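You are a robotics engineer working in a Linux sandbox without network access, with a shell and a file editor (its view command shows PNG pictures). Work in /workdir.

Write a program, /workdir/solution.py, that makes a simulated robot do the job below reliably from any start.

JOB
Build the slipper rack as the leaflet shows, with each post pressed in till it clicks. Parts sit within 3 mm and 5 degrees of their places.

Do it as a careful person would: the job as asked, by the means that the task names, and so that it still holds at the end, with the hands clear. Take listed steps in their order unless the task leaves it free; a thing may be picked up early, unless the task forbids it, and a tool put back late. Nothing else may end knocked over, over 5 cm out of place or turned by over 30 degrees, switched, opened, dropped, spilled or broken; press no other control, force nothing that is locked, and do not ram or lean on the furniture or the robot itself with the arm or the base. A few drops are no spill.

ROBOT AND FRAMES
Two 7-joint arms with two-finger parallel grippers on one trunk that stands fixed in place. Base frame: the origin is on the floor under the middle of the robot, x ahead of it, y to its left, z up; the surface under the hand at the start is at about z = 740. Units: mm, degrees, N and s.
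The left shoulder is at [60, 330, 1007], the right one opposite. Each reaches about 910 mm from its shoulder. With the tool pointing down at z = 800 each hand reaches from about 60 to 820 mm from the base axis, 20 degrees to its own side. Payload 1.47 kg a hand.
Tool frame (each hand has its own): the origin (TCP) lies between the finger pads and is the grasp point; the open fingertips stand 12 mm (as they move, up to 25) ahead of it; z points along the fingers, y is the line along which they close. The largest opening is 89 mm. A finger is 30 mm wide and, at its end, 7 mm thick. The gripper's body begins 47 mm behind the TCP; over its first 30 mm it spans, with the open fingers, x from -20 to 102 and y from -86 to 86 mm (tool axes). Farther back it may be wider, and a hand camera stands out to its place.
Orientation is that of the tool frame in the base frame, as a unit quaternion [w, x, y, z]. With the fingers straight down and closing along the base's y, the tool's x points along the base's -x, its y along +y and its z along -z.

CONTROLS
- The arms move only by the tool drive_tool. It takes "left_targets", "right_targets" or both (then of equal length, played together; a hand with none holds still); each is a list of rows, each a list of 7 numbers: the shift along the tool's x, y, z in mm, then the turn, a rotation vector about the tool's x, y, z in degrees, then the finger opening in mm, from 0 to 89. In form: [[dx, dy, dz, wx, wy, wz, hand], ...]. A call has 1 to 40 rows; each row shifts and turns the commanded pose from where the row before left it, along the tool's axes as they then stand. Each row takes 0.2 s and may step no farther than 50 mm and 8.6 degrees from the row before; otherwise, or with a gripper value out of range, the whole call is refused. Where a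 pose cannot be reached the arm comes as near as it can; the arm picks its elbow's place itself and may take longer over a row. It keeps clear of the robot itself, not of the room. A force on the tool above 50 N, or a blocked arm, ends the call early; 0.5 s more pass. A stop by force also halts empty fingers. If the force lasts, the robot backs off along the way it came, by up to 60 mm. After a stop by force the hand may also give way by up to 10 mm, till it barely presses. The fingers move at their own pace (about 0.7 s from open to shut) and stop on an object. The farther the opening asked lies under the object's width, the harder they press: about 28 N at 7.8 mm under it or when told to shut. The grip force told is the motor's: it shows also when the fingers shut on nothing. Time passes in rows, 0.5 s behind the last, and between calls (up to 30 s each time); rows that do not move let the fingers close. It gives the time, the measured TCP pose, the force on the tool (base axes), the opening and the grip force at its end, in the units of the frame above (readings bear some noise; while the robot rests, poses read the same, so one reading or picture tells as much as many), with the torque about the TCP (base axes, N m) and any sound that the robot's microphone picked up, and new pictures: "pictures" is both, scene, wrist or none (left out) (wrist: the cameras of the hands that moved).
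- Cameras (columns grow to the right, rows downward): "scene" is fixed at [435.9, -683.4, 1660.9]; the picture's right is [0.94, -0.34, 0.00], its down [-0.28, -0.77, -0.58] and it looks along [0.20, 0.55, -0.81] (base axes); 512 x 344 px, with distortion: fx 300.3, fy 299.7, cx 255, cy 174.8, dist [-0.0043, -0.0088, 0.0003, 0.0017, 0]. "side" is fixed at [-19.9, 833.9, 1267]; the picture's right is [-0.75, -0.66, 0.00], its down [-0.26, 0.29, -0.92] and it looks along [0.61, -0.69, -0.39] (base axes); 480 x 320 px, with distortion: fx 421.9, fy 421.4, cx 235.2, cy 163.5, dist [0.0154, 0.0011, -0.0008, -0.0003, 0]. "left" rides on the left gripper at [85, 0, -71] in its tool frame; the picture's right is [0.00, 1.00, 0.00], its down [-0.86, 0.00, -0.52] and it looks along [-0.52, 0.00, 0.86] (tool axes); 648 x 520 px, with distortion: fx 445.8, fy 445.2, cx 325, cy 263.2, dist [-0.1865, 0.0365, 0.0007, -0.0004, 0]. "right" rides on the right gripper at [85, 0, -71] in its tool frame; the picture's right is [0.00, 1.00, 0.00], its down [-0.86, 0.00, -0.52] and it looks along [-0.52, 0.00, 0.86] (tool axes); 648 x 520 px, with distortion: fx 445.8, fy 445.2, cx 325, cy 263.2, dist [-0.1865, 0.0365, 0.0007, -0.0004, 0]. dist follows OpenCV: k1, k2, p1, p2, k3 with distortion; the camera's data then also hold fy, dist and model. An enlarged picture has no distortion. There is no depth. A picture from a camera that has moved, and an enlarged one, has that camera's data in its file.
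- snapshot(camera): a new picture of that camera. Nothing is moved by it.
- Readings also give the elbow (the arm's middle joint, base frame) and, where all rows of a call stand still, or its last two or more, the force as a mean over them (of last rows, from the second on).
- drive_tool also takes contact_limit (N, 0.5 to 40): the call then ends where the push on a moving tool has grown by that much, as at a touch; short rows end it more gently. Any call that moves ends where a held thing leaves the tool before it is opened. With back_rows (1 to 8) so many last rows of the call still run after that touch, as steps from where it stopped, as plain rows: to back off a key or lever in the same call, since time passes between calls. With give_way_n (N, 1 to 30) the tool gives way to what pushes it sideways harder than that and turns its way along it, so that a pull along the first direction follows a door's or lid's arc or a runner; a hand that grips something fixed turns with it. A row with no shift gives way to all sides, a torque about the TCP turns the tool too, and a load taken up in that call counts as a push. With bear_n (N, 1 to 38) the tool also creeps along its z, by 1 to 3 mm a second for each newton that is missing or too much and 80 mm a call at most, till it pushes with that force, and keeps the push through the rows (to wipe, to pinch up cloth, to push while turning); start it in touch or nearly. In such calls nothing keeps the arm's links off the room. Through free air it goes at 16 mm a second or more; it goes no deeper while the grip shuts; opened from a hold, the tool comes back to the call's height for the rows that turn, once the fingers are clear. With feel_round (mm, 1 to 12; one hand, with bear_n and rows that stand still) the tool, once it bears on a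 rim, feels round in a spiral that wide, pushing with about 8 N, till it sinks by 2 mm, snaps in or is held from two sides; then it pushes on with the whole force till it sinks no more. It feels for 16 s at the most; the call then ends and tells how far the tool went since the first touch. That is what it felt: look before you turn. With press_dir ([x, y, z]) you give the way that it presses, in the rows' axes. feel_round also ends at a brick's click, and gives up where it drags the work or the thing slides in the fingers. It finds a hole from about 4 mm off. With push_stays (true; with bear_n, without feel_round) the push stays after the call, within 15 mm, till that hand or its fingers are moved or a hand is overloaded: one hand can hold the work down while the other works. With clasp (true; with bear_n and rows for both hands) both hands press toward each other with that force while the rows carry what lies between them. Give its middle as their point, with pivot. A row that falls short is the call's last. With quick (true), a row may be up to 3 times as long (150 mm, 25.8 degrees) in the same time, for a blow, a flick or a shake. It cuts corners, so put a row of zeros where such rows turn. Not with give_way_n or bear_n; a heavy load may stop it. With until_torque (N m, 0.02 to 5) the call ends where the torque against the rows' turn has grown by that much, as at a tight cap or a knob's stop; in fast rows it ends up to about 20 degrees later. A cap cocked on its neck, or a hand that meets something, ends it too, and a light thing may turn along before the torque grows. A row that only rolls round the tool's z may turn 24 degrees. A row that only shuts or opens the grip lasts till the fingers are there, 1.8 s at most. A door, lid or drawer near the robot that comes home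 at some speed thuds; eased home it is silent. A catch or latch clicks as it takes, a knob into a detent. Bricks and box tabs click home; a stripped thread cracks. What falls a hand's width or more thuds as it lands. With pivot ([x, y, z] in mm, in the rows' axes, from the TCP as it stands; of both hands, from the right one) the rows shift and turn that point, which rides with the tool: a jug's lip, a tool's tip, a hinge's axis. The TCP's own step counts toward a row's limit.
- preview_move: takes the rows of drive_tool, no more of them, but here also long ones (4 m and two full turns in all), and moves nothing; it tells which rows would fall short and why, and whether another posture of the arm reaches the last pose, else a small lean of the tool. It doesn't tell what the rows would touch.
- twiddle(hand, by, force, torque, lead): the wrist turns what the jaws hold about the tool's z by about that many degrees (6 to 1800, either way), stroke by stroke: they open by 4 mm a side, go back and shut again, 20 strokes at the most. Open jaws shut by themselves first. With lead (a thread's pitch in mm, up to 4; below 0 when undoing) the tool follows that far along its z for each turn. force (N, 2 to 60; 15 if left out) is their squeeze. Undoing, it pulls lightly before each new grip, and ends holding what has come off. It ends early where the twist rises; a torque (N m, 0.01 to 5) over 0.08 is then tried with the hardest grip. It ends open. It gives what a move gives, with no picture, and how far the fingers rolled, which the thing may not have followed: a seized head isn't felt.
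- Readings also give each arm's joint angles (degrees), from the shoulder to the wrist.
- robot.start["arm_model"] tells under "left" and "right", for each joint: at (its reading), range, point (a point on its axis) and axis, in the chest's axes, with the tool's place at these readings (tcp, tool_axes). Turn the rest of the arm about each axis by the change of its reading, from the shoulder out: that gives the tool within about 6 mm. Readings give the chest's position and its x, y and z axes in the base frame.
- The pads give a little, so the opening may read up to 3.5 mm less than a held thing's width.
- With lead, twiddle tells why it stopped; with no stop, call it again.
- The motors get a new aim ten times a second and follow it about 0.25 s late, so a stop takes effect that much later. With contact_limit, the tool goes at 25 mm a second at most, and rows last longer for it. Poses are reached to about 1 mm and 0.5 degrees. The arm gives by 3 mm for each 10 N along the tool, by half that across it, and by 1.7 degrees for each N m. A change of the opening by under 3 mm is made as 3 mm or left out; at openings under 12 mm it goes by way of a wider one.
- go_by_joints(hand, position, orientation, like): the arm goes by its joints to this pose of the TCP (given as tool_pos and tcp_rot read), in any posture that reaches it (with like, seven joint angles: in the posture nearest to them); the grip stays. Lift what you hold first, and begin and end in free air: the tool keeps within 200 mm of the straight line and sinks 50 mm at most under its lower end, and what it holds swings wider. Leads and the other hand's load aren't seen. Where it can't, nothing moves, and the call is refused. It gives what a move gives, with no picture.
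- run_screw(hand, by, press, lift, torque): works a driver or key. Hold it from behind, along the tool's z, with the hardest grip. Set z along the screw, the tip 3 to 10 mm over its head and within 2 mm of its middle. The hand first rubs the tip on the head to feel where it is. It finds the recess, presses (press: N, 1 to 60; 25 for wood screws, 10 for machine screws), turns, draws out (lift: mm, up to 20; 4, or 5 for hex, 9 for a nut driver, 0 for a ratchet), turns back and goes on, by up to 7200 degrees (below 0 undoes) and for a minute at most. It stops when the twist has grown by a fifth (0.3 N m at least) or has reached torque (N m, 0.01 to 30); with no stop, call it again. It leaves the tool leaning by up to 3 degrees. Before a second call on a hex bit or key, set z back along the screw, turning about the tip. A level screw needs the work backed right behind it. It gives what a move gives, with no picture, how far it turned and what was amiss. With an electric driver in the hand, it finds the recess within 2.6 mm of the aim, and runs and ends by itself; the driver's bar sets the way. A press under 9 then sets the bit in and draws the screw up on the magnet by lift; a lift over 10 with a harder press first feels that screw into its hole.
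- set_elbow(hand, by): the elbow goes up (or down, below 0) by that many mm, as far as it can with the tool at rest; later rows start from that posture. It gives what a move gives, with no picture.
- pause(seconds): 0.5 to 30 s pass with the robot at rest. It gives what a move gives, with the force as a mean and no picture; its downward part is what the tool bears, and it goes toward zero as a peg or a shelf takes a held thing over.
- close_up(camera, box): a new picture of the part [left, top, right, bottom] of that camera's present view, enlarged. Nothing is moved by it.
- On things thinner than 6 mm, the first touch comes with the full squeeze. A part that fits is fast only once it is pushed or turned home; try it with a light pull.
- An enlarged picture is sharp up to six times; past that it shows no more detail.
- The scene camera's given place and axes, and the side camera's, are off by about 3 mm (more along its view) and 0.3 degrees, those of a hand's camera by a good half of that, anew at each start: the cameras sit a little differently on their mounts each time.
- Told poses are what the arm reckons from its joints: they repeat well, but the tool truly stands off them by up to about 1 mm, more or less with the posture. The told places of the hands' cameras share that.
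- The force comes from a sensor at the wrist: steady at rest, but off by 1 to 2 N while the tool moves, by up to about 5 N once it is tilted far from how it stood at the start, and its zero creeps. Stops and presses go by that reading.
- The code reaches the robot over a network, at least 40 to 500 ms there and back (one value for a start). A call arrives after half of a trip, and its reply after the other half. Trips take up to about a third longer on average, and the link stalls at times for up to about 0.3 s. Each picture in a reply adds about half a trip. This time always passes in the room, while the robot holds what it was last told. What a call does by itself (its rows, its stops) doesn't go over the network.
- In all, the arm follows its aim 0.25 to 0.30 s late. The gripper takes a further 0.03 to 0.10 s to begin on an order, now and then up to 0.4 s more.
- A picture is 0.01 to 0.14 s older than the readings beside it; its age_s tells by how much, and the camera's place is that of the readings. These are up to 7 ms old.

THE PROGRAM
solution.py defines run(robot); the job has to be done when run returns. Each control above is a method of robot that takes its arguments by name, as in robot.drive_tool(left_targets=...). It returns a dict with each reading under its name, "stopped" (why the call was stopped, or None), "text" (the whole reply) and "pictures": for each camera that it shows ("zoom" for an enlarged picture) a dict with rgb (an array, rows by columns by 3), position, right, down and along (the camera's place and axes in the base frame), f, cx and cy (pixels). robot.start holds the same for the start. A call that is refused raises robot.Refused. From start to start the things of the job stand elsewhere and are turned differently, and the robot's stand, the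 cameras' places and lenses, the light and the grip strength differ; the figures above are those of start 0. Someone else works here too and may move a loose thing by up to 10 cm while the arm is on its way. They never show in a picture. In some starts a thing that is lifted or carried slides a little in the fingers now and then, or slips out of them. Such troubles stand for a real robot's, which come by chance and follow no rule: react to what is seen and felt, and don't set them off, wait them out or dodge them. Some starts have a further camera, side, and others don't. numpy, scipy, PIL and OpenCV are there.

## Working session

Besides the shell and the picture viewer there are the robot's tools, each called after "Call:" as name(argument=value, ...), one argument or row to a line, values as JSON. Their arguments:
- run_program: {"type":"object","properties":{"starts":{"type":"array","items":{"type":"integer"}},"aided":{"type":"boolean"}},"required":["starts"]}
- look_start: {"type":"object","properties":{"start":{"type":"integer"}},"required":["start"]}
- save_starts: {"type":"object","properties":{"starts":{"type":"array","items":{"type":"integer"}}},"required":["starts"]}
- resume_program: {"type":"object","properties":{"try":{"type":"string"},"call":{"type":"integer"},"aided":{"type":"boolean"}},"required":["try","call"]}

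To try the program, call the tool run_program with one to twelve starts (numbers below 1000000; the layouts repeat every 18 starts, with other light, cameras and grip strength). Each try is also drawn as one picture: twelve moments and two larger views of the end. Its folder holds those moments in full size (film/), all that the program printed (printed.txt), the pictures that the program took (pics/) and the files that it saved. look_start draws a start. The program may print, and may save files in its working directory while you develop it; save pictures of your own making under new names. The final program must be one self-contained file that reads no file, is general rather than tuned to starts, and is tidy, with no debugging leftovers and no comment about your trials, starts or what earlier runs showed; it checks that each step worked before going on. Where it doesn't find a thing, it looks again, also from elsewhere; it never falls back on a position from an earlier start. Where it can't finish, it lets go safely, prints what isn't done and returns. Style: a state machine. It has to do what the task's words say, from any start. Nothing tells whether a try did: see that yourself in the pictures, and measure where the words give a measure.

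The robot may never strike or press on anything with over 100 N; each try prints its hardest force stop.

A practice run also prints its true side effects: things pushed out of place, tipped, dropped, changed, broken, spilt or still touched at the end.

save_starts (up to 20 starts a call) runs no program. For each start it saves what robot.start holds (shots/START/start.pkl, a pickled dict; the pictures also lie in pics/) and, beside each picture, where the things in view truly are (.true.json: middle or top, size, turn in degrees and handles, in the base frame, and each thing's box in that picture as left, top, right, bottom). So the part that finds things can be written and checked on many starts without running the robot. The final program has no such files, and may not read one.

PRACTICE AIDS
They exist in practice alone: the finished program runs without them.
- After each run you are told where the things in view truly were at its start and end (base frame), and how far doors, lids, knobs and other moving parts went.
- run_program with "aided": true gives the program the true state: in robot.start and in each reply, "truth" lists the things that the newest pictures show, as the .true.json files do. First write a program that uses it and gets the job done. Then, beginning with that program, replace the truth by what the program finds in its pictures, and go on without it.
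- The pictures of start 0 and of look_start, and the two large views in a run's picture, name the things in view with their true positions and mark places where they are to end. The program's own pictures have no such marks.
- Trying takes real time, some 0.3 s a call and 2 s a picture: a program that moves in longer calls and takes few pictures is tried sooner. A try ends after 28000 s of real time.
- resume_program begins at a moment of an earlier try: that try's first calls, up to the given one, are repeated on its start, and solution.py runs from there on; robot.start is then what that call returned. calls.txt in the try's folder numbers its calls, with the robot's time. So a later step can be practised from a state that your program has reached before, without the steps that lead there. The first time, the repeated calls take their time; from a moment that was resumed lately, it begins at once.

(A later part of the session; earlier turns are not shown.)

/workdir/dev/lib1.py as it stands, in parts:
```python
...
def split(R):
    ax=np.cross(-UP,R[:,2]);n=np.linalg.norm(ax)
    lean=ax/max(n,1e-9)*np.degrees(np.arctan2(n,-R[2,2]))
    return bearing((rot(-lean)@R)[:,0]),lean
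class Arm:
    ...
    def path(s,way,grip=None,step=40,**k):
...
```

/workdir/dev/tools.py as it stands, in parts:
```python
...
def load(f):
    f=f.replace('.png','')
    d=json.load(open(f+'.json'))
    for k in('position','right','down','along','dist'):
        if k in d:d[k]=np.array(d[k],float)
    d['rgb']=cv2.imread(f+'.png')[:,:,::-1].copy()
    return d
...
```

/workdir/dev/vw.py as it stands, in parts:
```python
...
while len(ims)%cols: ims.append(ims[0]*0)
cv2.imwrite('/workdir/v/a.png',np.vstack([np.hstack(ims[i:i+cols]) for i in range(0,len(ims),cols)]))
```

Call:
run_program(
  starts=[148,149,150,151,152,153,154,155,156,157,158,159],
)

```text
start 148: the program ran to its end; ended at 1059 s after 480 calls; force stops 0; side effects: none; picture: runs/044_start148/film.png
truly, at the start (base frame, mm): rack base middle [574.0, 60.0, 753.0], turned -28.0 degrees; teal side piece middle [426.0, 357.0, 761.0], turned -4.0 degrees; teal side piece middle [523.0, 342.0, 761.0], turned -18.0 degrees; shelf rod middle [575.0, -196.0, 762.0], turned 90.0 degrees; shelf rod middle [575.0, -234.0, 762.0], turned 90.0 degrees; shelf rod middle [575.0, -276.0, 762.0], turned 90.0 degrees; pink side piece middle [727.0, 542.0, 754.0], turned -108.0 degrees; pink side piece middle [609.0, 362.0, 754.0], turned -9.0 degrees; shelf rod middle [575.0, -316.0, 762.0], turned 90.0 degrees; shelf rod middle [575.0, -354.0, 762.0], turned 90.0 degrees; shelf rod middle [575.0, -394.0, 762.0], turned 90.0 degrees; rack post middle [670.0, 420.0, 799.0], turned -90.0 degrees; rack post middle [670.0, 370.0, 799.0], turned -90.0 degrees; rack post middle [670.0, 320.0, 799.0], turned -90.0 degrees; rack post middle [670.0, 270.0, 799.0], turned -90.0 degrees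; rack post middle [720.0, 420.0, 799.0], turned -90.0 degrees
truly, at the end (base frame, mm): rack base middle [500.0, 58.0, 753.0], turned -84.0 degrees; teal side piece middle [484.0, 207.0, 862.0], turned -84.0 degrees; teal side piece middle [515.0, -92.0, 862.0], turned 96.0 degrees; shelf rod middle [542.0, 61.0, 865.0], turned -174.0 degrees; shelf rod middle [500.0, 57.0, 865.0], turned -174.0 degrees; shelf rod middle [458.0, 52.0, 865.0], turned -174.0 degrees; pink side piece middle [485.0, 207.0, 972.0], turned -84.0 degrees; pink side piece middle [515.0, -92.0, 972.0], turned 96.0 degrees; shelf rod middle [542.0, 63.0, 982.0], turned -174.0 degrees; shelf rod middle [500.0, 58.0, 982.0], turned -174.0 degrees; shelf rod middle [458.0, 53.0, 982.0], turned -174.0 degrees; rack post middle [409.0, 199.0, 805.0], turned -124.0 degrees; rack post middle [441.0, -99.0, 805.0], turned 175.0 degrees; rack post middle [590.0, -84.0, 805.0], turned -93.0 degrees; rack post middle [559.0, 215.0, 805.0], turned -104.0 degrees; rack post middle [410.0, 199.0, 922.0], turned -123.0 degrees
The rack is built.

start 149: the program ran to its end; ended at 1205 s after 547 calls; force stops 0; side effects: none; picture: runs/044_start149/film.png
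truly, at the start (base frame, mm): rack base middle [656.0, 1.0, 753.0], turned -95.0 degrees; teal side piece middle [465.0, 366.0, 761.0], turned 5.0 degrees; teal side piece middle [529.0, 484.0, 761.0], turned 1.0 degrees; shelf rod middle [625.0, -196.0, 762.0], turned 90.0 degrees; shelf rod middle [625.0, -234.0, 762.0], turned 90.0 degrees; shelf rod middle [625.0, -276.0, 762.0], turned 90.0 degrees; pink side piece middle [740.0, 499.0, 754.0], turned 102.0 degrees; pink side piece middle [637.0, 203.0, 754.0], turned -89.0 degrees; shelf rod middle [625.0, -316.0, 762.0], turned 90.0 degrees; shelf rod middle [625.0, -354.0, 762.0], turned 90.0 degrees; shelf rod middle [625.0, -394.0, 762.0], turned 90.0 degrees; rack post middle [720.0, 420.0, 799.0], turned -90.0 degrees; rack post middle [720.0, 370.0, 799.0], turned -90.0 degrees; rack post middle [720.0, 320.0, 799.0], turned -90.0 degrees; rack post middle [720.0, 270.0, 799.0], turned -90.0 degrees; rack post middle [770.0, 420.0, 799.0], turned -90.0 degrees
truly, at the end (base frame, mm): rack base middle [514.0, 61.0, 753.0], turned -89.0 degrees; teal side piece middle [516.0, -90.0, 862.0], turned 91.0 degrees; teal side piece middle [513.0, 211.0, 862.0], turned -89.0 degrees; shelf rod middle [556.0, 61.0, 865.0], turned -180.0 degrees; shelf rod middle [514.0, 60.0, 865.0], turned -180.0 degrees; shelf rod middle [472.0, 60.0, 865.0], turned -180.0 degrees; pink side piece middle [513.0, 211.0, 972.0], turned -89.0 degrees; pink side piece middle [516.0, -89.0, 972.0], turned 91.0 degrees; shelf rod middle [557.0, 61.0, 982.0], turned -179.0 degrees; shelf rod middle [515.0, 60.0, 982.0], turned -179.0 degrees; shelf rod middle [472.0, 60.0, 982.0], turned -179.0 degrees; rack post middle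 [441.0, -90.0, 805.0], turned 171.0 degrees; rack post middle [588.0, 211.0, 805.0], turned -149.0 degrees; rack post middle [591.0, -89.0, 922.0], turned -129.0 degrees; rack post middle [591.0, -88.0, 805.0], turned -89.0 degrees; rack post middle [438.0, 210.0, 922.0], turned -110.0 degrees
Trouble: the fingers did not get hold of the teal.
The rack is built.

start 150: the program ran to its end; ended at 1646 s after 689 calls; force stops 0; side effects: none; picture: runs/044_start150/film.png
truly, at the start (base frame, mm): rack base middle [580.0, -3.0, 753.0], turned -90.0 degrees; teal side piece middle [405.0, 317.0, 761.0], turned 179.0 degrees; teal side piece middle [458.0, 382.0, 761.0], turned 6.0 degrees; shelf rod middle [575.0, -246.0, 762.0], turned 90.0 degrees; shelf rod middle [575.0, -284.0, 762.0], turned 90.0 degrees; shelf rod middle [575.0, -326.0, 762.0], turned 90.0 degrees; pink side piece middle [576.0, 357.0, 754.0], turned 154.0 degrees; pink side piece middle [432.0, 70.0, 754.0], turned -172.0 degrees; shelf rod middle [575.0, -366.0, 762.0], turned 90.0 degrees; shelf rod middle [575.0, -404.0, 762.0], turned 90.0 degrees; shelf rod middle [575.0, -444.0, 762.0], turned 90.0 degrees; rack post middle [670.0, 370.0, 799.0], turned -90.0 degrees; rack post middle [670.0, 320.0, 799.0], turned -90.0 degrees; rack post middle [670.0, 270.0, 799.0], turned -90.0 degrees; rack post middle [670.0, 220.0, 799.0], turned -90.0 degrees; rack post middle [720.0, 370.0, 799.0], turned -90.0 degrees
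truly, at the end (base frame, mm): rack base middle [467.0, 11.0, 753.0], turned -90.0 degrees; teal side piece middle [468.0, -140.0, 862.0], turned 90.0 degrees; teal side piece middle [526.0, 96.0, 772.0], turned -47.0 degrees; shelf rod middle [494.0, 4.0, 806.0], turned -178.0 degrees; shelf rod middle [471.0, 20.0, 770.0], turned 0.0 degrees; shelf rod middle [429.0, 16.0, 770.0], turned 179.0 degrees; pink side piece middle [576.0, 357.0, 754.0], turned 154.0 degrees; pink side piece middle [519.0, 490.0, 754.0], turned -161.0 degrees; shelf rod middle [575.0, -366.0, 762.0], turned 90.0 degrees; shelf rod middle [575.0, -404.0, 762.0], turned 90.0 degrees; shelf rod middle [575.0, -444.0, 762.0], turned 90.0 degrees; rack post middle [393.0, -140.0, 805.0], turned 171.0 degrees; rack post middle [541.0, 161.0, 805.0], turned -69.0 degrees; rack post middle [543.0, -139.0, 922.0], turned -129.0 degrees; rack post middle [543.0, -139.0, 805.0], turned -90.0 degrees; rack post middle [720.0, 220.0, 799.0], turned -12.0 degrees
Trouble: the teal is not where it was.
Trouble: the post slipped out of the fingers.
Trouble: the left hand has no free way.
Trouble: the base is not to be seen.
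Trouble: the rack is not where it was.
Trouble: the base is not to be seen.
Trouble: the rack is not where it was.
Trouble: the base is not to be seen.
Trouble: the base is not to be seen.
Trouble: the rack is not where it was.
Trouble: the base is not to be seen.
Trouble: the base is not to be seen.
Trouble: the rack is not where it was.
Trouble: the base is not to be seen.
Trouble: the base is not to be seen.
Trouble: the rack is not where it was.
Not done: 1 x post not in place, 3 x rod not in place, 2 x pink not in place.

start 151: the program ran to its end; ended at 1361 s after 523 calls; force stops 0; side effects: none; picture: runs/044_start151/film.png
truly, at the start (base frame, mm): rack base middle [581.0, 98.0, 753.0], turned -109.0 degrees; teal side piece middle [478.0, 446.0, 761.0], turned 7.0 degrees; teal side piece middle [663.0, 474.0, 761.0], turned -175.0 degrees; shelf rod middle [625.0, -146.0, 762.0], turned 90.0 degrees; shelf rod middle [625.0, -184.0, 762.0], turned 90.0 degrees; shelf rod middle [625.0, -226.0, 762.0], turned 90.0 degrees; pink side piece middle [569.0, 397.0, 754.0], turned -2.0 degrees; pink side piece middle [866.0, 420.0, 754.0], turned 0.0 degrees; shelf rod middle [625.0, -266.0, 762.0], turned 90.0 degrees; shelf rod middle [625.0, -304.0, 762.0], turned 90.0 degrees; shelf rod middle [625.0, -344.0, 762.0], turned 90.0 degrees; rack post middle [720.0, 470.0, 799.0], turned -90.0 degrees; rack post middle [720.0, 420.0, 799.0], turned -90.0 degrees; rack post middle [720.0, 370.0, 799.0], turned -90.0 degrees; rack post middle [720.0, 320.0, 799.0], turned -90.0 degrees; rack post middle [770.0, 470.0, 799.0], turned -90.0 degrees
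truly, at the end (base frame, mm): rack base middle [515.0, 83.0, 753.0], turned -90.0 degrees; teal side piece middle [478.0, 446.0, 761.0], turned 7.0 degrees; teal side piece middle [663.0, 474.0, 761.0], turned -175.0 degrees; shelf rod middle [625.0, -146.0, 762.0], turned 90.0 degrees; shelf rod middle [625.0, -184.0, 762.0], turned 90.0 degrees; shelf rod middle [625.0, -226.0, 762.0], turned 90.0 degrees; pink side piece middle [569.0, 397.0, 754.0], turned -2.0 degrees; pink side piece middle [866.0, 420.0, 754.0], turned 0.0 degrees; shelf rod middle [625.0, -266.0, 762.0], turned 90.0 degrees; shelf rod middle [625.0, -304.0, 762.0], turned 90.0 degrees; shelf rod middle [625.0, -344.0, 762.0], turned 90.0 degrees; rack post middle [591.0, -66.0, 805.0], turned -170.0 degrees; rack post middle [441.0, -67.0, 805.0], turned 170.0 degrees; rack post middle [450.0, 265.0, 796.0], turned -148.0 degrees; rack post middle [720.0, 320.0, 799.0], turned -90.0 degrees; rack post middle [590.0, 234.0, 805.0], turned -150.0 degrees
Trouble: the base slipped out of the fingers.
Trouble: the base slipped out of the fingers.
Trouble: the post slipped out of the fingers.
Trouble: the post is not where it was.
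Trouble: it is not clear how the post lies.
Trouble: it is not clear how the post lies.
Trouble: the post is not where it was.
Trouble: it is not clear how the post lies.
Trouble: the post is not where it was.
Trouble: the post is not where it was.
Trouble: the post is not where it was.
Trouble: the post is not where it was.
Trouble: the post is not where it was.
Trouble: the post is not where it was.
Trouble: the post is not where it was.
Trouble: the post is not where it was.
Trouble: the post is not where it was.
Trouble: it is not clear how the post lies.
Trouble: the post is not where it was.
Not done: 5 x post not in place, 6 x rod not in place, 2 x teal not in place, 2 x pink not in place.

start 152: the program ran to its end; ended at 1127 s after 510 calls; force stops 0; side effects: none; picture: runs/044_start152/film.png
truly, at the start (base frame, mm): rack base middle [629.0, 39.0, 753.0], turned -113.0 degrees; teal side piece middle [413.0, 223.0, 761.0], turned 11.0 degrees; teal side piece middle [479.0, 346.0, 761.0], turned -2.0 degrees; shelf rod middle [575.0, -196.0, 762.0], turned 90.0 degrees; shelf rod middle [575.0, -234.0, 762.0], turned 90.0 degrees; shelf rod middle [575.0, -276.0, 762.0], turned 90.0 degrees; pink side piece middle [568.0, 359.0, 754.0], turned -4.0 degrees; pink side piece middle [850.0, 367.0, 754.0], turned 166.0 degrees; shelf rod middle [575.0, -316.0, 762.0], turned 90.0 degrees; shelf rod middle [575.0, -354.0, 762.0], turned 90.0 degrees; shelf rod middle [575.0, -394.0, 762.0], turned 90.0 degrees; rack post middle [670.0, 420.0, 799.0], turned -90.0 degrees; rack post middle [670.0, 370.0, 799.0], turned -90.0 degrees; rack post middle [670.0, 320.0, 799.0], turned -90.0 degrees; rack post middle [670.0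, 270.0, 799.0], turned -90.0 degrees; rack post middle [720.0, 420.0, 799.0], turned -90.0 degrees
truly, at the end (base frame, mm): rack base middle [542.0, 67.0, 753.0], turned 54.0 degrees; teal side piece middle [453.0, -54.0, 862.0], turned 54.0 degrees; teal side piece middle [630.0, 189.0, 862.0], turned -126.0 degrees; shelf rod middle [576.0, 43.0, 865.0], turned 144.0 degrees; shelf rod middle [541.0, 67.0, 865.0], turned 144.0 degrees; shelf rod middle [507.0, 91.0, 865.0], turned 144.0 degrees; pink side piece middle [453.0, -54.0, 972.0], turned 54.0 degrees; pink side piece middle [630.0, 189.0, 972.0], turned -126.0 degrees; shelf rod middle [576.0, 44.0, 982.0], turned 144.0 degrees; shelf rod middle [542.0, 69.0, 982.0], turned 144.0 degrees; shelf rod middle [507.0, 92.0, 982.0], turned 144.0 degrees; rack post middle [691.0, 144.0, 922.0], turned -106.0 degrees; rack post middle [570.0, 233.0, 805.0], turned -146.0 degrees; rack post middle [691.0, 144.0, 805.0], turned -66.0 degrees; rack post middle [514.0, -98.0, 805.0], turned -86.0 degrees; rack post middle [570.0, 233.0, 922.0], turned -107.0 degrees
The rack is built.

start 153: the program ran to its end; ended at 1456 s after 657 calls; force stops 0; side effects: none; picture: runs/044_start153/film.png
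truly, at the start (base frame, mm): rack base middle [657.0, -76.0, 753.0], turned -72.0 degrees; teal side piece middle [520.0, 193.0, 761.0], turned -122.0 degrees; teal side piece middle [661.0, 412.0, 761.0], turned 87.0 degrees; shelf rod middle [625.0, -296.0, 762.0], turned 90.0 degrees; shelf rod middle [625.0, -334.0, 762.0], turned 90.0 degrees; shelf rod middle [625.0, -376.0, 762.0], turned 90.0 degrees; pink side piece middle [463.0, 20.0, 754.0], turned 163.0 degrees; pink side piece middle [644.0, 243.0, 754.0], turned 4.0 degrees; shelf rod middle [625.0, -416.0, 762.0], turned 90.0 degrees; shelf rod middle [625.0, -454.0, 762.0], turned 90.0 degrees; shelf rod middle [625.0, -494.0, 762.0], turned 90.0 degrees; rack post middle [720.0, 320.0, 799.0], turned -90.0 degrees; rack post middle [720.0, 270.0, 799.0], turned -90.0 degrees; rack post middle [720.0, 220.0, 799.0], turned -90.0 degrees; rack post middle [720.0, 170.0, 799.0], turned -90.0 degrees; rack post middle [770.0, 320.0, 799.0], turned -90.0 degrees
truly, at the end (base frame, mm): rack base middle [524.0, 23.0, 753.0], turned -90.0 degrees; teal side piece middle [524.0, -128.0, 862.0], turned 90.0 degrees; teal side piece middle [523.0, 173.0, 862.0], turned -90.0 degrees; shelf rod middle [565.0, 23.0, 865.0], turned -180.0 degrees; shelf rod middle [523.0, 23.0, 865.0], turned 180.0 degrees; shelf rod middle [481.0, 23.0, 865.0], turned -180.0 degrees; pink side piece middle [523.0, 173.0, 972.0], turned -90.0 degrees; pink side piece middle [523.0, -128.0, 972.0], turned 90.0 degrees; shelf rod middle [565.0, 23.0, 982.0], turned -180.0 degrees; shelf rod middle [523.0, 22.0, 982.0], turned -180.0 degrees; shelf rod middle [481.0, 22.0, 982.0], turned -180.0 degrees; rack post middle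 [599.0, -127.0, 805.0], turned -90.0 degrees; rack post middle [449.0, 173.0, 805.0], turned -70.0 degrees; rack post middle [599.0, -128.0, 922.0], turned -130.0 degrees; rack post middle [599.0, 173.0, 805.0], turned -69.0 degrees; rack post middle [449.0, -127.0, 805.0], turned -110.0 degrees
Trouble: the pink slipped out of the fingers.
Trouble: it is not clear how the post lies.
Trouble: the teal slipped out of the fingers.
Trouble: a post is not to be seen.
Trouble: the teal slipped out of the fingers.
The rack is built.

start 154: the program ran to its end; ended at 1413 s after 624 calls; force stops 0; side effects: none; picture: runs/044_start154/film.png
truly, at the start (base frame, mm): rack base middle [665.0, 82.0, 753.0], turned 111.0 degrees; teal side piece middle [441.0, 380.0, 761.0], turned 1.0 degrees; teal side piece middle [547.0, 534.0, 761.0], turned 168.0 degrees; shelf rod middle [625.0, -146.0, 762.0], turned 90.0 degrees; shelf rod middle [625.0, -184.0, 762.0], turned 90.0 degrees; shelf rod middle [625.0, -226.0, 762.0], turned 90.0 degrees; pink side piece middle [868.0, 544.0, 754.0], turned -93.0 degrees; pink side piece middle [635.0, 499.0, 754.0], turned -163.0 degrees; shelf rod middle [625.0, -266.0, 762.0], turned 90.0 degrees; shelf rod middle [625.0, -304.0, 762.0], turned 90.0 degrees; shelf rod middle [625.0, -344.0, 762.0], turned 90.0 degrees; rack post middle [720.0, 470.0, 799.0], turned -90.0 degrees; rack post middle [720.0, 420.0, 799.0], turned -90.0 degrees; rack post middle [720.0, 370.0, 799.0], turned -90.0 degrees; rack post middle [720.0, 320.0, 799.0], turned -90.0 degrees; rack post middle [770.0, 470.0, 799.0], turned -90.0 degrees
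truly, at the end (base frame, mm): rack base middle [524.0, 110.0, 753.0], turned 90.0 degrees; teal side piece middle [525.0, -40.0, 862.0], turned 90.0 degrees; teal side piece middle [524.0, 260.0, 862.0], turned -90.0 degrees; shelf rod middle [566.0, 111.0, 865.0], turned -180.0 degrees; shelf rod middle [524.0, 110.0, 865.0], turned -180.0 degrees; shelf rod middle [482.0, 110.0, 865.0], turned -180.0 degrees; pink side piece middle [523.0, 260.0, 972.0], turned -90.0 degrees; pink side piece middle [525.0, -40.0, 972.0], turned 90.0 degrees; shelf rod middle [566.0, 110.0, 982.0], turned -180.0 degrees; shelf rod middle [524.0, 109.0, 982.0], turned -180.0 degrees; shelf rod middle [482.0, 110.0, 982.0], turned -180.0 degrees; rack post middle [600.0, -40.0, 805.0], turned -169.0 degrees; rack post middle [599.0, 260.0, 805.0], turned -150.0 degrees; rack post middle [600.0, -40.0, 922.0], turned -129.0 degrees; rack post middle [450.0, -40.0, 805.0], turned -90.0 degrees; rack post middle [449.0, 260.0, 922.0], turned -110.0 degrees
Trouble: the teal slipped out of the fingers.
Trouble: the teal slipped out of the fingers.
Trouble: the teal slipped out of the fingers.
The rack is built.

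start 155: the program ran to its end; ended at 1222 s after 497 calls; force stops 0; side effects: none; picture: runs/044_start155/film.png
truly, at the start (base frame, mm): rack base middle [553.0, 60.0, 753.0], turned -88.0 degrees; teal side piece middle [429.0, 342.0, 761.0], turned -7.0 degrees; teal side piece middle [485.0, 345.0, 761.0], turned 0.0 degrees; shelf rod middle [575.0, -196.0, 762.0], turned 90.0 degrees; shelf rod middle [575.0, -234.0, 762.0], turned 90.0 degrees; shelf rod middle [575.0, -276.0, 762.0], turned 90.0 degrees; pink side piece middle [539.0, 349.0, 754.0], turned -2.0 degrees; pink side piece middle [603.0, 342.0, 754.0], turned -1.0 degrees; shelf rod middle [575.0, -316.0, 762.0], turned 90.0 degrees; shelf rod middle [575.0, -354.0, 762.0], turned 90.0 degrees; shelf rod middle [575.0, -394.0, 762.0], turned 90.0 degrees; rack post middle [670.0, 420.0, 799.0], turned -90.0 degrees; rack post middle [670.0, 370.0, 799.0], turned -90.0 degrees; rack post middle [670.0, 320.0, 799.0], turned -90.0 degrees; rack post middle [670.0, 270.0, 799.0], turned -90.0 degrees; rack post middle [720.0, 420.0, 799.0], turned -90.0 degrees
truly, at the end (base frame, mm): rack base middle [468.0, 37.0, 753.0], turned -90.0 degrees; teal side piece middle [468.0, -113.0, 862.0], turned 90.0 degrees; teal side piece middle [468.0, 188.0, 862.0], turned -90.0 degrees; shelf rod middle [510.0, 38.0, 865.0], turned -180.0 degrees; shelf rod middle [468.0, 37.0, 865.0], turned -180.0 degrees; shelf rod middle [426.0, 37.0, 865.0], turned -180.0 degrees; pink side piece middle [468.0, -113.0, 972.0], turned 90.0 degrees; pink side piece middle [467.0, 188.0, 972.0], turned -90.0 degrees; shelf rod middle [509.0, 37.0, 982.0], turned -180.0 degrees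; shelf rod middle [467.0, 37.0, 982.0], turned -180.0 degrees; shelf rod middle [425.0, 39.0, 982.0], turned -180.0 degrees; rack post middle [392.0, 187.0, 805.0], turned -130.0 degrees; rack post middle [393.0, -113.0, 805.0], turned 170.0 degrees; rack post middle [543.0, -112.0, 805.0], turned -90.0 degrees; rack post middle [542.0, 188.0, 805.0], turned -110.0 degrees; rack post middle [393.0, 187.0, 922.0], turned -130.0 degrees
The rack is built.

start 156: the program ran to its end; ended at 1391 s after 552 calls; force stops 0; side effects: none; picture: runs/044_start156/film.png
truly, at the start (base frame, mm): rack base middle [637.0, 158.0, 753.0], turned 81.0 degrees; teal side piece middle [432.0, 196.0, 761.0], turned -42.0 degrees; teal side piece middle [607.0, 542.0, 761.0], turned -7.0 degrees; shelf rod middle [575.0, -96.0, 762.0], turned 90.0 degrees; shelf rod middle [575.0, -134.0, 762.0], turned 90.0 degrees; shelf rod middle [575.0, -176.0, 762.0], turned 90.0 degrees; pink side piece middle [476.0, 535.0, 754.0], turned -93.0 degrees; pink side piece middle [846.0, 421.0, 754.0], turned 26.0 degrees; shelf rod middle [575.0, -216.0, 762.0], turned 90.0 degrees; shelf rod middle [575.0, -254.0, 762.0], turned 90.0 degrees; shelf rod middle [575.0, -294.0, 762.0], turned 90.0 degrees; rack post middle [670.0, 520.0, 799.0], turned -90.0 degrees; rack post middle [670.0, 470.0, 799.0], turned -90.0 degrees; rack post middle [670.0, 420.0, 799.0], turned -90.0 degrees; rack post middle [670.0, 370.0, 799.0], turned -90.0 degrees; rack post middle [720.0, 520.0, 799.0], turned -90.0 degrees
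truly, at the end (base frame, mm): rack base middle [467.0, 155.0, 753.0], turned 90.0 degrees; teal side piece middle [468.0, 305.0, 862.0], turned -90.0 degrees; teal side piece middle [466.0, 5.0, 862.0], turned 90.0 degrees; shelf rod middle [509.0, 156.0, 865.0], turned 180.0 degrees; shelf rod middle [467.0, 155.0, 865.0], turned 180.0 degrees; shelf rod middle [425.0, 155.0, 865.0], turned 180.0 degrees; pink side piece middle [467.0, 6.0, 972.0], turned 90.0 degrees; pink side piece middle [468.0, 306.0, 972.0], turned -90.0 degrees; shelf rod middle [510.0, 156.0, 982.0], turned 180.0 degrees; shelf rod middle [468.0, 156.0, 982.0], turned 180.0 degrees; shelf rod middle [426.0, 156.0, 982.0], turned 180.0 degrees; rack post middle [541.0, 5.0, 805.0], turned -178.0 degrees; rack post middle [391.0, 6.0, 805.0], turned -171.0 degrees; rack post middle [543.0, 305.0, 922.0], turned -111.0 degrees; rack post middle [541.0, 5.0, 922.0], turned -158.0 degrees; rack post middle [543.0, 305.0, 805.0], turned -142.0 degrees
Trouble: the base slipped out of the fingers.
The rack is built.

start 157: the program ran to its end; ended at 1355 s after 532 calls; force stops 0; side effects: none; picture: runs/044_start157/film.png
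truly, at the start (base frame, mm): rack base middle [582.0, 11.0, 753.0], turned -85.0 degrees; teal side piece middle [436.0, 159.0, 761.0], turned 8.0 degrees; teal side piece middle [746.0, 523.0, 761.0], turned 105.0 degrees; shelf rod middle [575.0, -196.0, 762.0], turned 90.0 degrees; shelf rod middle [575.0, -234.0, 762.0], turned 90.0 degrees; shelf rod middle [575.0, -276.0, 762.0], turned 90.0 degrees; pink side piece middle [463.0, 394.0, 754.0], turned 152.0 degrees; pink side piece middle [566.0, 309.0, 754.0], turned -12.0 degrees; shelf rod middle [575.0, -316.0, 762.0], turned 90.0 degrees; shelf rod middle [575.0, -354.0, 762.0], turned 90.0 degrees; shelf rod middle [575.0, -394.0, 762.0], turned 90.0 degrees; rack post middle [670.0, 420.0, 799.0], turned -90.0 degrees; rack post middle [670.0, 370.0, 799.0], turned -90.0 degrees; rack post middle [670.0, 320.0, 799.0], turned -90.0 degrees; rack post middle [670.0, 270.0, 799.0], turned -90.0 degrees; rack post middle [720.0, 420.0, 799.0], turned -90.0 degrees
truly, at the end (base frame, mm): rack base middle [468.0, 82.0, 753.0], turned -90.0 degrees; teal side piece middle [469.0, -68.0, 862.0], turned 90.0 degrees; teal side piece middle [468.0, 232.0, 862.0], turned -90.0 degrees; shelf rod middle [511.0, 81.0, 865.0], turned -180.0 degrees; shelf rod middle [469.0, 81.0, 865.0], turned -180.0 degrees; shelf rod middle [427.0, 82.0, 865.0], turned -180.0 degrees; pink side piece middle [470.0, -68.0, 972.0], turned 90.0 degrees; pink side piece middle [469.0, 232.0, 972.0], turned -90.0 degrees; shelf rod middle [512.0, 82.0, 982.0], turned -180.0 degrees; shelf rod middle [470.0, 82.0, 982.0], turned -180.0 degrees; shelf rod middle [428.0, 82.0, 982.0], turned -180.0 degrees; rack post middle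 [394.0, -68.0, 805.0], turned 171.0 degrees; rack post middle [393.0, 232.0, 805.0], turned -150.0 degrees; rack post middle [394.0, -68.0, 922.0], turned -149.0 degrees; rack post middle [544.0, -68.0, 922.0], turned -89.0 degrees; rack post middle [544.0, -68.0, 805.0], turned -170.0 degrees
The rack is built.

start 158: the program ran to its end; ended at 1118 s after 485 calls; force stops 0; side effects: none; picture: runs/044_start158/film.png
truly, at the start (base frame, mm): rack base middle [621.0, 110.0, 753.0], turned -151.0 degrees; teal side piece middle [470.0, 433.0, 761.0], turned -178.0 degrees; teal side piece middle [536.0, 484.0, 761.0], turned 2.0 degrees; shelf rod middle [625.0, -96.0, 762.0], turned 90.0 degrees; shelf rod middle [625.0, -134.0, 762.0], turned 90.0 degrees; shelf rod middle [625.0, -176.0, 762.0], turned 90.0 degrees; pink side piece middle [590.0, 445.0, 754.0], turned 0.0 degrees; pink side piece middle [640.0, 538.0, 754.0], turned 180.0 degrees; shelf rod middle [625.0, -216.0, 762.0], turned 90.0 degrees; shelf rod middle [625.0, -254.0, 762.0], turned 90.0 degrees; shelf rod middle [625.0, -294.0, 762.0], turned 90.0 degrees; rack post middle [720.0, 520.0, 799.0], turned -90.0 degrees; rack post middle [720.0, 470.0, 799.0], turned -90.0 degrees; rack post middle [720.0, 420.0, 799.0], turned -90.0 degrees; rack post middle [720.0, 370.0, 799.0], turned -90.0 degrees; rack post middle [770.0, 520.0, 799.0], turned -90.0 degrees
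truly, at the end (base frame, mm): rack base middle [514.0, 124.0, 753.0], turned 90.0 degrees; teal side piece middle [515.0, -27.0, 862.0], turned 90.0 degrees; teal side piece middle [514.0, 273.0, 862.0], turned -90.0 degrees; shelf rod middle [557.0, 124.0, 865.0], turned -180.0 degrees; shelf rod middle [515.0, 123.0, 865.0], turned -180.0 degrees; shelf rod middle [473.0, 123.0, 865.0], turned -180.0 degrees; pink side piece middle [515.0, -27.0, 972.0], turned 90.0 degrees; pink side piece middle [515.0, 273.0, 972.0], turned -90.0 degrees; shelf rod middle [557.0, 123.0, 982.0], turned -180.0 degrees; shelf rod middle [515.0, 123.0, 982.0], turned -180.0 degrees; shelf rod middle [473.0, 123.0, 982.0], turned -180.0 degrees; rack post middle [440.0, -27.0, 805.0], turned -151.0 degrees; rack post middle [590.0, -26.0, 805.0], turned -170.0 degrees; rack post middle [589.0, 274.0, 805.0], turned -150.0 degrees; rack post middle [439.0, 273.0, 805.0], turned -90.0 degrees; rack post middle [439.0, 273.0, 922.0], turned -110.0 degrees
The rack is built.

start 159: the program ran to its end; ended at 2283 s after 862 calls; force stops 0; side effects: none; picture: runs/044_start159/film.png
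truly, at the start (base frame, mm): rack base middle [644.0, 40.0, 753.0], turned 38.0 degrees; teal side piece middle [469.0, 378.0, 761.0], turned 170.0 degrees; teal side piece middle [540.0, 328.0, 761.0], turned -1.0 degrees; shelf rod middle [625.0, -196.0, 762.0], turned 90.0 degrees; shelf rod middle [625.0, -234.0, 762.0], turned 90.0 degrees; shelf rod middle [625.0, -276.0, 762.0], turned 90.0 degrees; pink side piece middle [617.0, 355.0, 754.0], turned -14.0 degrees; pink side piece middle [837.0, 528.0, 754.0], turned 99.0 degrees; shelf rod middle [625.0, -316.0, 762.0], turned 90.0 degrees; shelf rod middle [625.0, -354.0, 762.0], turned 90.0 degrees; shelf rod middle [625.0, -394.0, 762.0], turned 90.0 degrees; rack post middle [720.0, 420.0, 799.0], turned -90.0 degrees; rack post middle [720.0, 370.0, 799.0], turned -90.0 degrees; rack post middle [720.0, 320.0, 799.0], turned -90.0 degrees; rack post middle [720.0, 270.0, 799.0], turned -90.0 degrees; rack post middle [770.0, 420.0, 799.0], turned -90.0 degrees
truly, at the end (base frame, mm): rack base middle [515.0, 51.0, 753.0], turned -90.0 degrees; teal side piece middle [514.0, 201.0, 862.0], turned -90.0 degrees; teal side piece middle [516.0, -100.0, 862.0], turned 90.0 degrees; shelf rod middle [557.0, 50.0, 865.0], turned -180.0 degrees; shelf rod middle [515.0, 50.0, 865.0], turned -180.0 degrees; shelf rod middle [473.0, 51.0, 865.0], turned -180.0 degrees; pink side piece middle [617.0, 355.0, 754.0], turned -14.0 degrees; pink side piece middle [837.0, 528.0, 754.0], turned 99.0 degrees; shelf rod middle [625.0, -316.0, 762.0], turned 90.0 degrees; shelf rod middle [625.0, -354.0, 762.0], turned 90.0 degrees; shelf rod middle [625.0, -394.0, 762.0], turned 90.0 degrees; rack post middle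 [589.0, 201.0, 805.0], turned -109.0 degrees; rack post middle [798.0, -129.0, 750.0], turned -64.0 degrees; rack post middle [591.0, -99.0, 805.0], turned -169.0 degrees; rack post middle [441.0, -100.0, 805.0], turned -120.0 degrees; rack post middle [589.0, 201.0, 922.0], turned -110.0 degrees
Trouble: the post slipped out of the fingers.
Trouble: the post slipped out of the fingers.
Trouble: no post can be taken to its place.
Trouble: no post can be taken to its place.
Trouble: no post can be taken to its place.
Trouble: no post can be taken to its place.
Trouble: no post can be taken to its place.
Trouble: no post can be taken to its place.
Trouble: no post can be taken to its place.
Trouble: no post can be taken to its place.
Trouble: no post can be taken to its place.
Trouble: no post can be taken to its place.
Not done: 1 x post not in place, 3 x rod not in place, 2 x pink not in place.
```

```bash
cd /workdir; ls runs/044_start150; ls runs/044_start150/pics | wc -l; ls runs/044_start150/pics | head; ls runs/044_start150/film; head -5 runs/044_start150/calls.txt | cut -c1-300; cat runs/044_start150/printed.txt | head -5
```

```text
calls.txt
film
film.png
pics
printed.txt
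solution.py
310
000_left.json
000_left.png
000_right.json
000_right.png
000_scene.json
000_scene.png
000_side.json
000_side.png
007_right.json
007_right.png
00_0s.png
01_46s.png
02_99s.png
03_147s.png
04_244s.png
05_382s.png
06_587s.png
07_767s.png
08_948s.png
09_1123s.png
10_1384s.png
11_1646s.png
1 6.1 s drive_tool
2 13.5 s drive_tool
3 15.5 s go_by_joints
4 18.4 s drive_tool
5 19.4 s drive_tool
Trouble: the teal is not where it was.
Trouble: the post slipped out of the fingers.
Trouble: the left hand has no free way.
Trouble: the base is not to be seen.
Trouble: the rack is not where it was.
```

View /workdir/runs/044_start150/film.png

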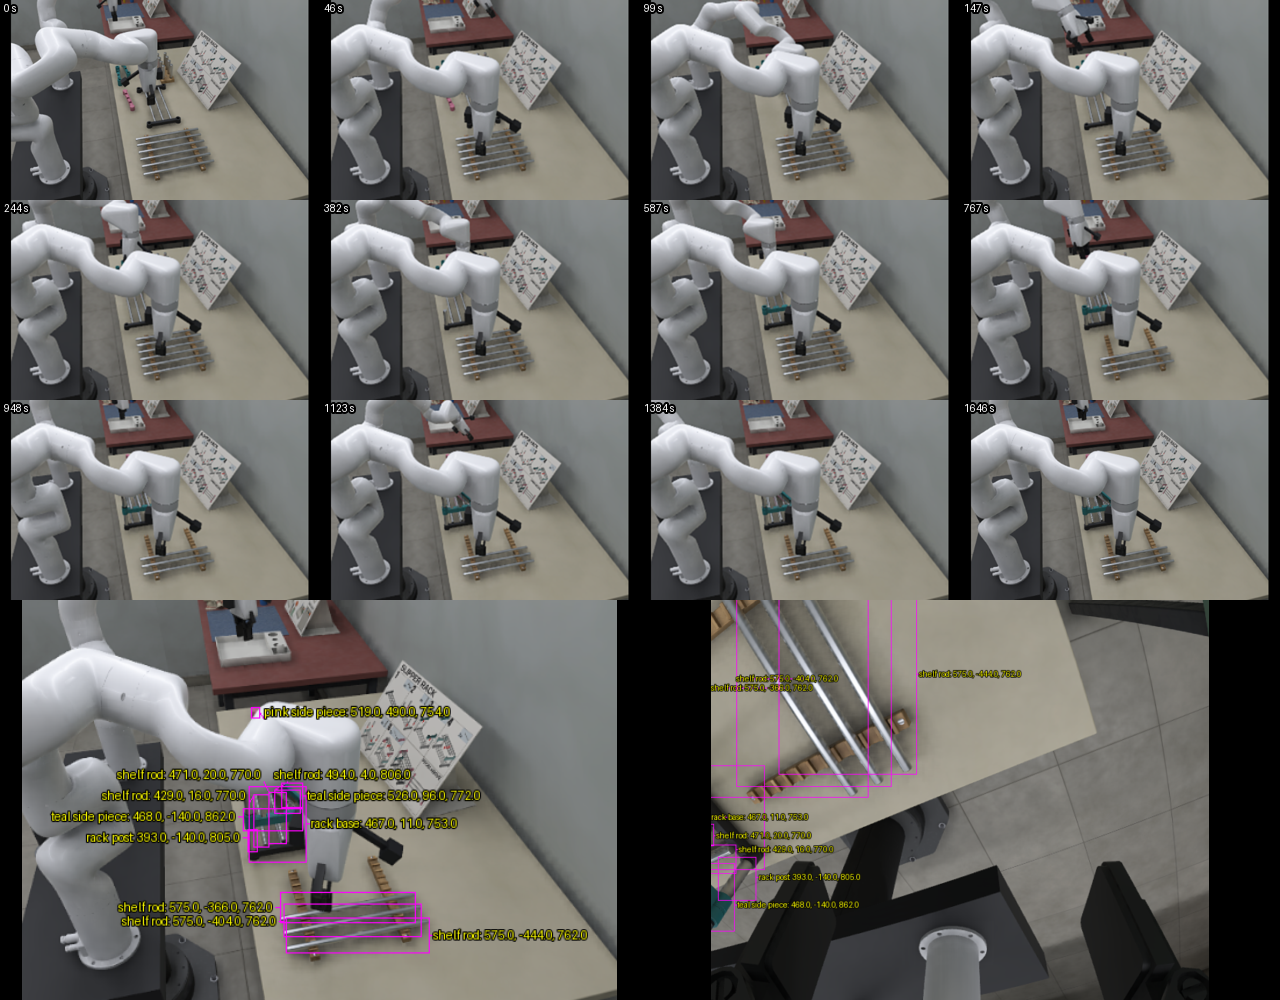

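View /workdir/runs/044_start151/film.png

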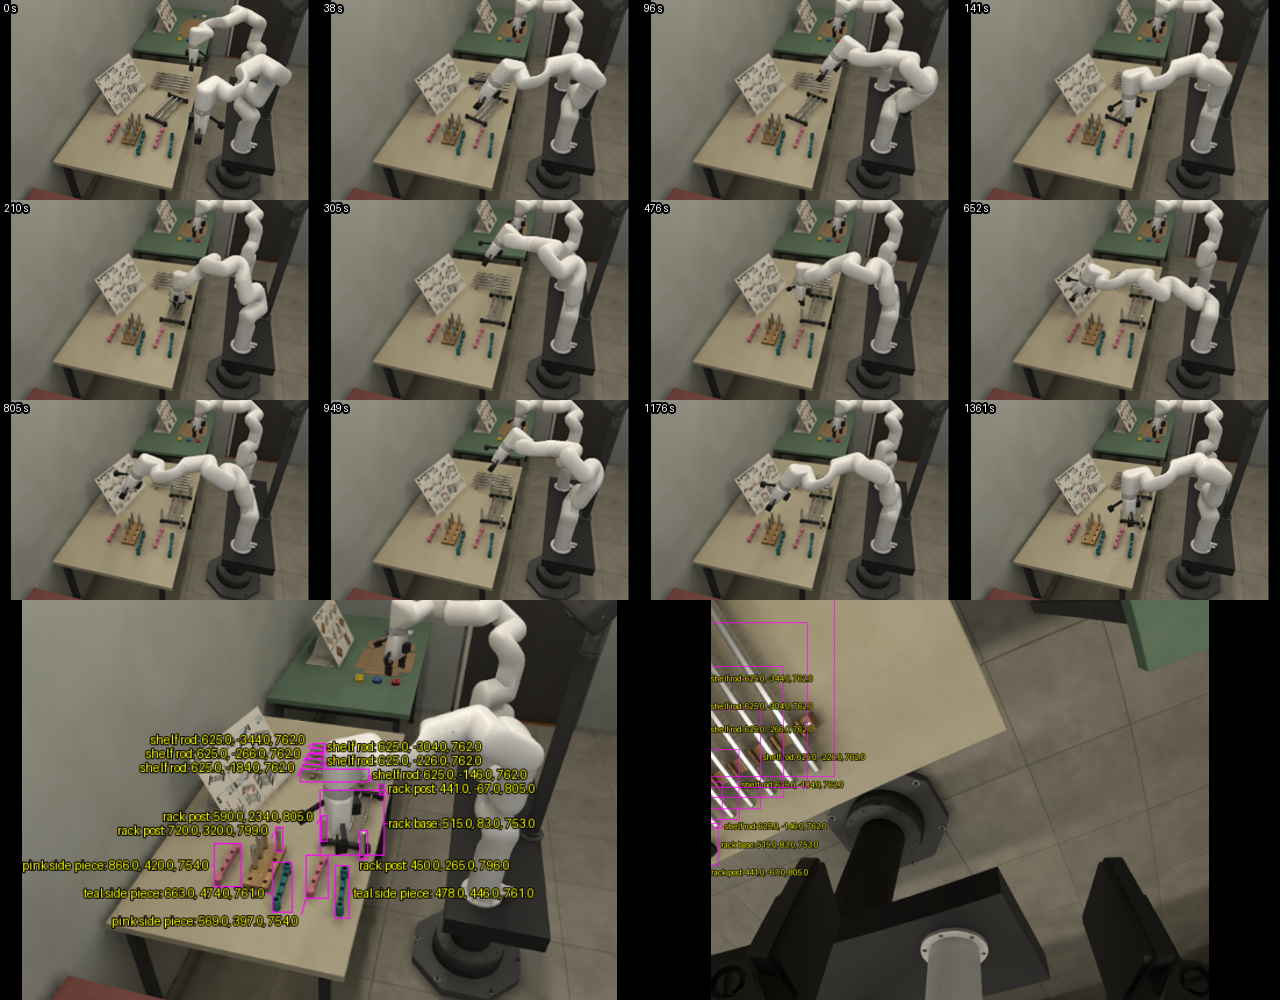

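View /workdir/runs/044_start159/film.png

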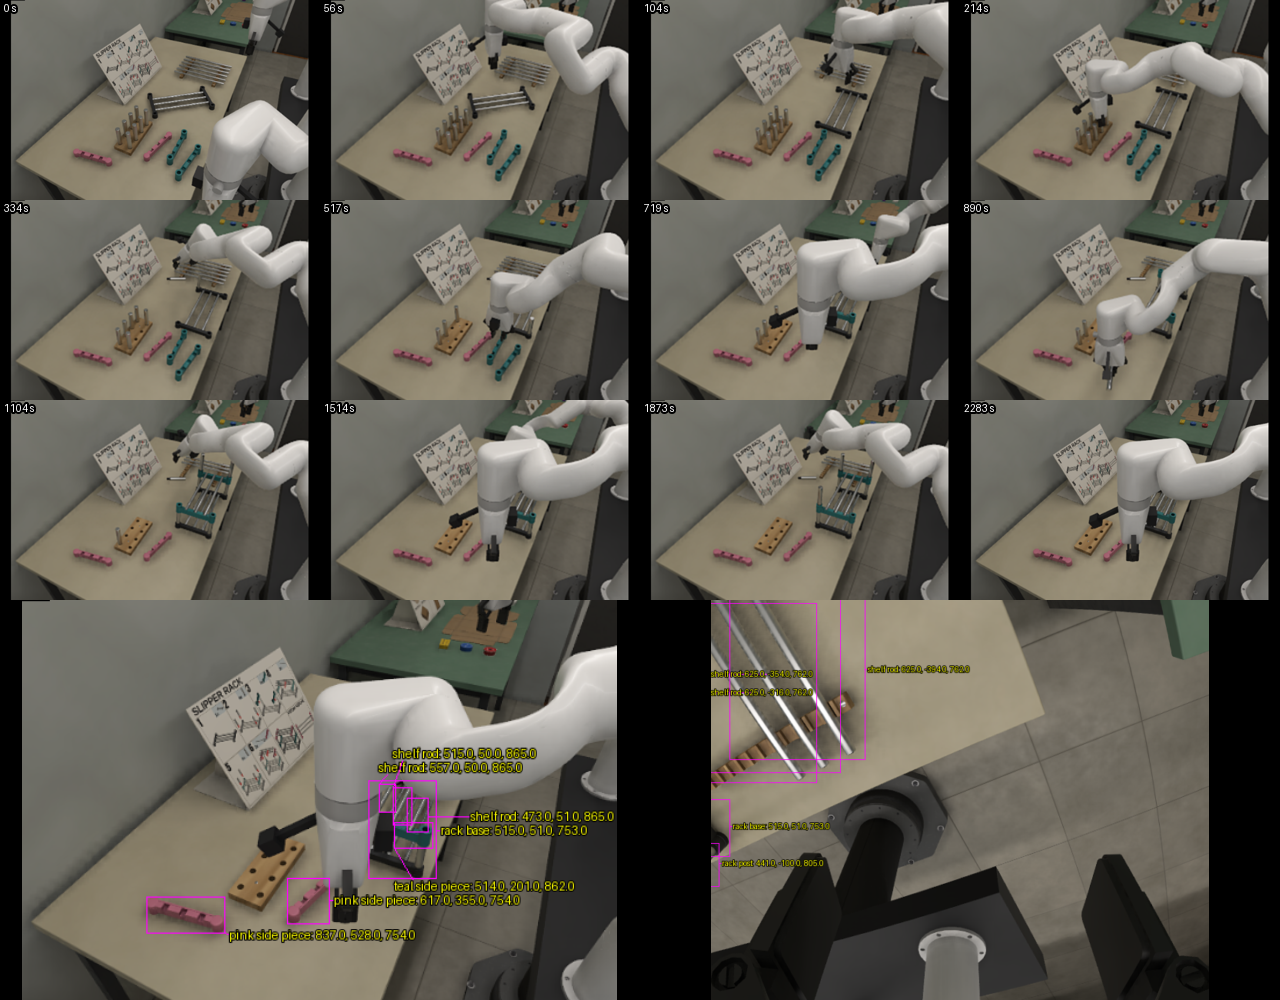

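```bash
cd /workdir && cat runs/044_start150/pics/007_right.json | head -c 600; echo; python - <<'E'
import json,glob,os
T={int(l.split()[0]):l.split()[1] for l in open('/workdir/runs/044_start150/calls.txt')}
for f in sorted(glob.glob('/workdir/runs/044_start150/pics/*.json'))[60:110]:
    d=json.load(open(f));n=int(os.path.basename(f)[:3]);print(os.path.basename(f)[:-5],T.get(n),[round(x) for x in d['position']],end=' ; ')
E
```

```text
{"position": [609.0, -418.8, 1261.6], "right": [0.0016, -1.0, -0.0001], "down": [-1.0, -0.0016, 0.0017], "along": [-0.0017, 0.0001, -1.0], "f": 445.8, "cx": 325.0, "cy": 263.2, "fy": 445.2, "dist": [-0.1865, 0.0365, 0.0007, -0.0004, 0], "model": "radial", "age_s": 0.043}
343_right 774.2 [483, -283, 918] ; 350_right 789.4 [469, -83, 1022] ; 364_right 815.7 [468, 97, 1143] ; 366_right 822.2 [483, -324, 917] ; 373_right 837.9 [425, -84, 1021] ; 390_left 871.2 [488, -7, 1151] ; 394_left 878.6 [732, 270, 979] ; 401_left 893.1 [579, -210, 1081] ; 416_left 923.2 [530, -50, 1190] ; 419_left 929.8 [781, 210, 967] ; 427_left 950.2 [434, -224, 1069] ; 442_left 1017.8 [546, -25, 1189] ; 444_left 1021.9 [782, 259, 969] ; 450_left 1044.5 [633, 156, 1068] ; 464_left 1073.7 [549, -17, 1190] ; 468_left 1084.6 [806, 370, 966] ; 477_right 1107.5 [540, -329, 1262] ; 479_right 1109.6 [540, -50, 1260] ; 484_left 1123.2 [511, 259, 1260] ; 486_left 1126.5 [501, 621, 1258] ; 488_left 1136.1 [730, 510, 1199] ; 492_left 1151.3 [539, 199, 1227] ; 494_left 1156.2 [419, 200, 1228] ; 510_right 1197.8 [610, -420, 1261] ; 513_right 1205.0 [611, -139, 1261] ; 518_left 1217.6 [582, 168, 1258] ; 521_left 1223.8 [571, 530, 1259] ; 523_left 1228.6 [800, 420, 1200] ; 527_right 1241.0 [541, -329, 1259] ; 529_right 1246.1 [541, -51, 1261] ; 533_left 1256.4 [510, 259, 1259] ;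 536_left 1262.0 [501, 620, 1259] ; 539_left 1269.9 [731, 509, 1200] ; 541_left 1272.0 [673, 539, 1013] ; 544_left 1282.1 [572, 473, 1014] ; 566_left 1333.7 [482, 138, 1068] ; 574_right 1353.5 [610, -420, 1261] ; 576_right 1360.1 [610, -140, 1259] ; 580_left 1368.5 [582, 170, 1258] ; 582_left 1374.5 [570, 530, 1260] ; 585_left 1380.3 [801, 418, 1198] ; 590_right 1390.4 [541, -329, 1260] ; 592_right 1397.5 [540, -50, 1260] ; 596_left 1407.6 [510, 259, 1260] ; 598_left 1414.0 [500, 620, 1260] ; 601_left 1421.1 [732, 510, 1200] ; 604_left 1427.1 [538, -38, 1188] ; 608_right 1437.7 [670, -511, 1242] ; 610_right 1439.8 [670, -229, 1240] ; 614_left 1452.8 [641, 80, 1240] ; 
```

```bash
cd /workdir && cat > dev/pm.py <<'E'
# pm.py cols scale run name... : montage of a run's pics
import sys,cv2,numpy as np
cols,sc,run=int(sys.argv[1]),float(sys.argv[2]),sys.argv[3];ims=[]
for n in sys.argv[4:]:
    im=cv2.resize(cv2.imread(f'/workdir/runs/{run}/pics/{n}.png'),None,fx=sc,fy=sc,interpolation=cv2.INTER_AREA if sc<1 else cv2.INTER_CUBIC);cv2.putText(im,n,(3,14),0,.5,(0,255,255),1);ims.append(im)
while len(ims)%cols: ims.append(ims[0]*0)
cv2.imwrite('/workdir/v/a.png',np.vstack([np.hstack(ims[i:i+cols]) for i in range(0,len(ims),cols)]))
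E
python dev/pm.py 3 0.7 044_start150 464_left 468_left 484_left 492_left 494_left 518_left; sed -n 466,511p runs/044_start150/calls.txt | tr '\n' ';' | sed 's/ s drive_tool//g'
```

```text
466 1077.9;467 1083.5;468 1084.6;469 1087.7;470 1088.8;471 1091.9;472 1093.0;473 1098.1;474 1099.2;475 1102.7;476 1103.8;477 1107.5;478 1108.6;479 1109.6;480 1112.8;481 1113.8;482 1114.9;483 1122.1;484 1123.2;485 1125.4;486 1126.5;487 1132.8;488 1136.1;489 1137.2;490 1139.0;491 1145.8;492 1151.3;493 1152.3;494 1156.2;495 1157.5;496 1158.7;497 1160.6;498 1164.4;499 1166.7;500 1171.2;501 1172.4;502 1173.7;503 1175.5;504 1181.2;505 1182.3;506 1187.0;507 1188.1;508 1190.5;509 1194.6;510 1197.8;511 1198.9;
```

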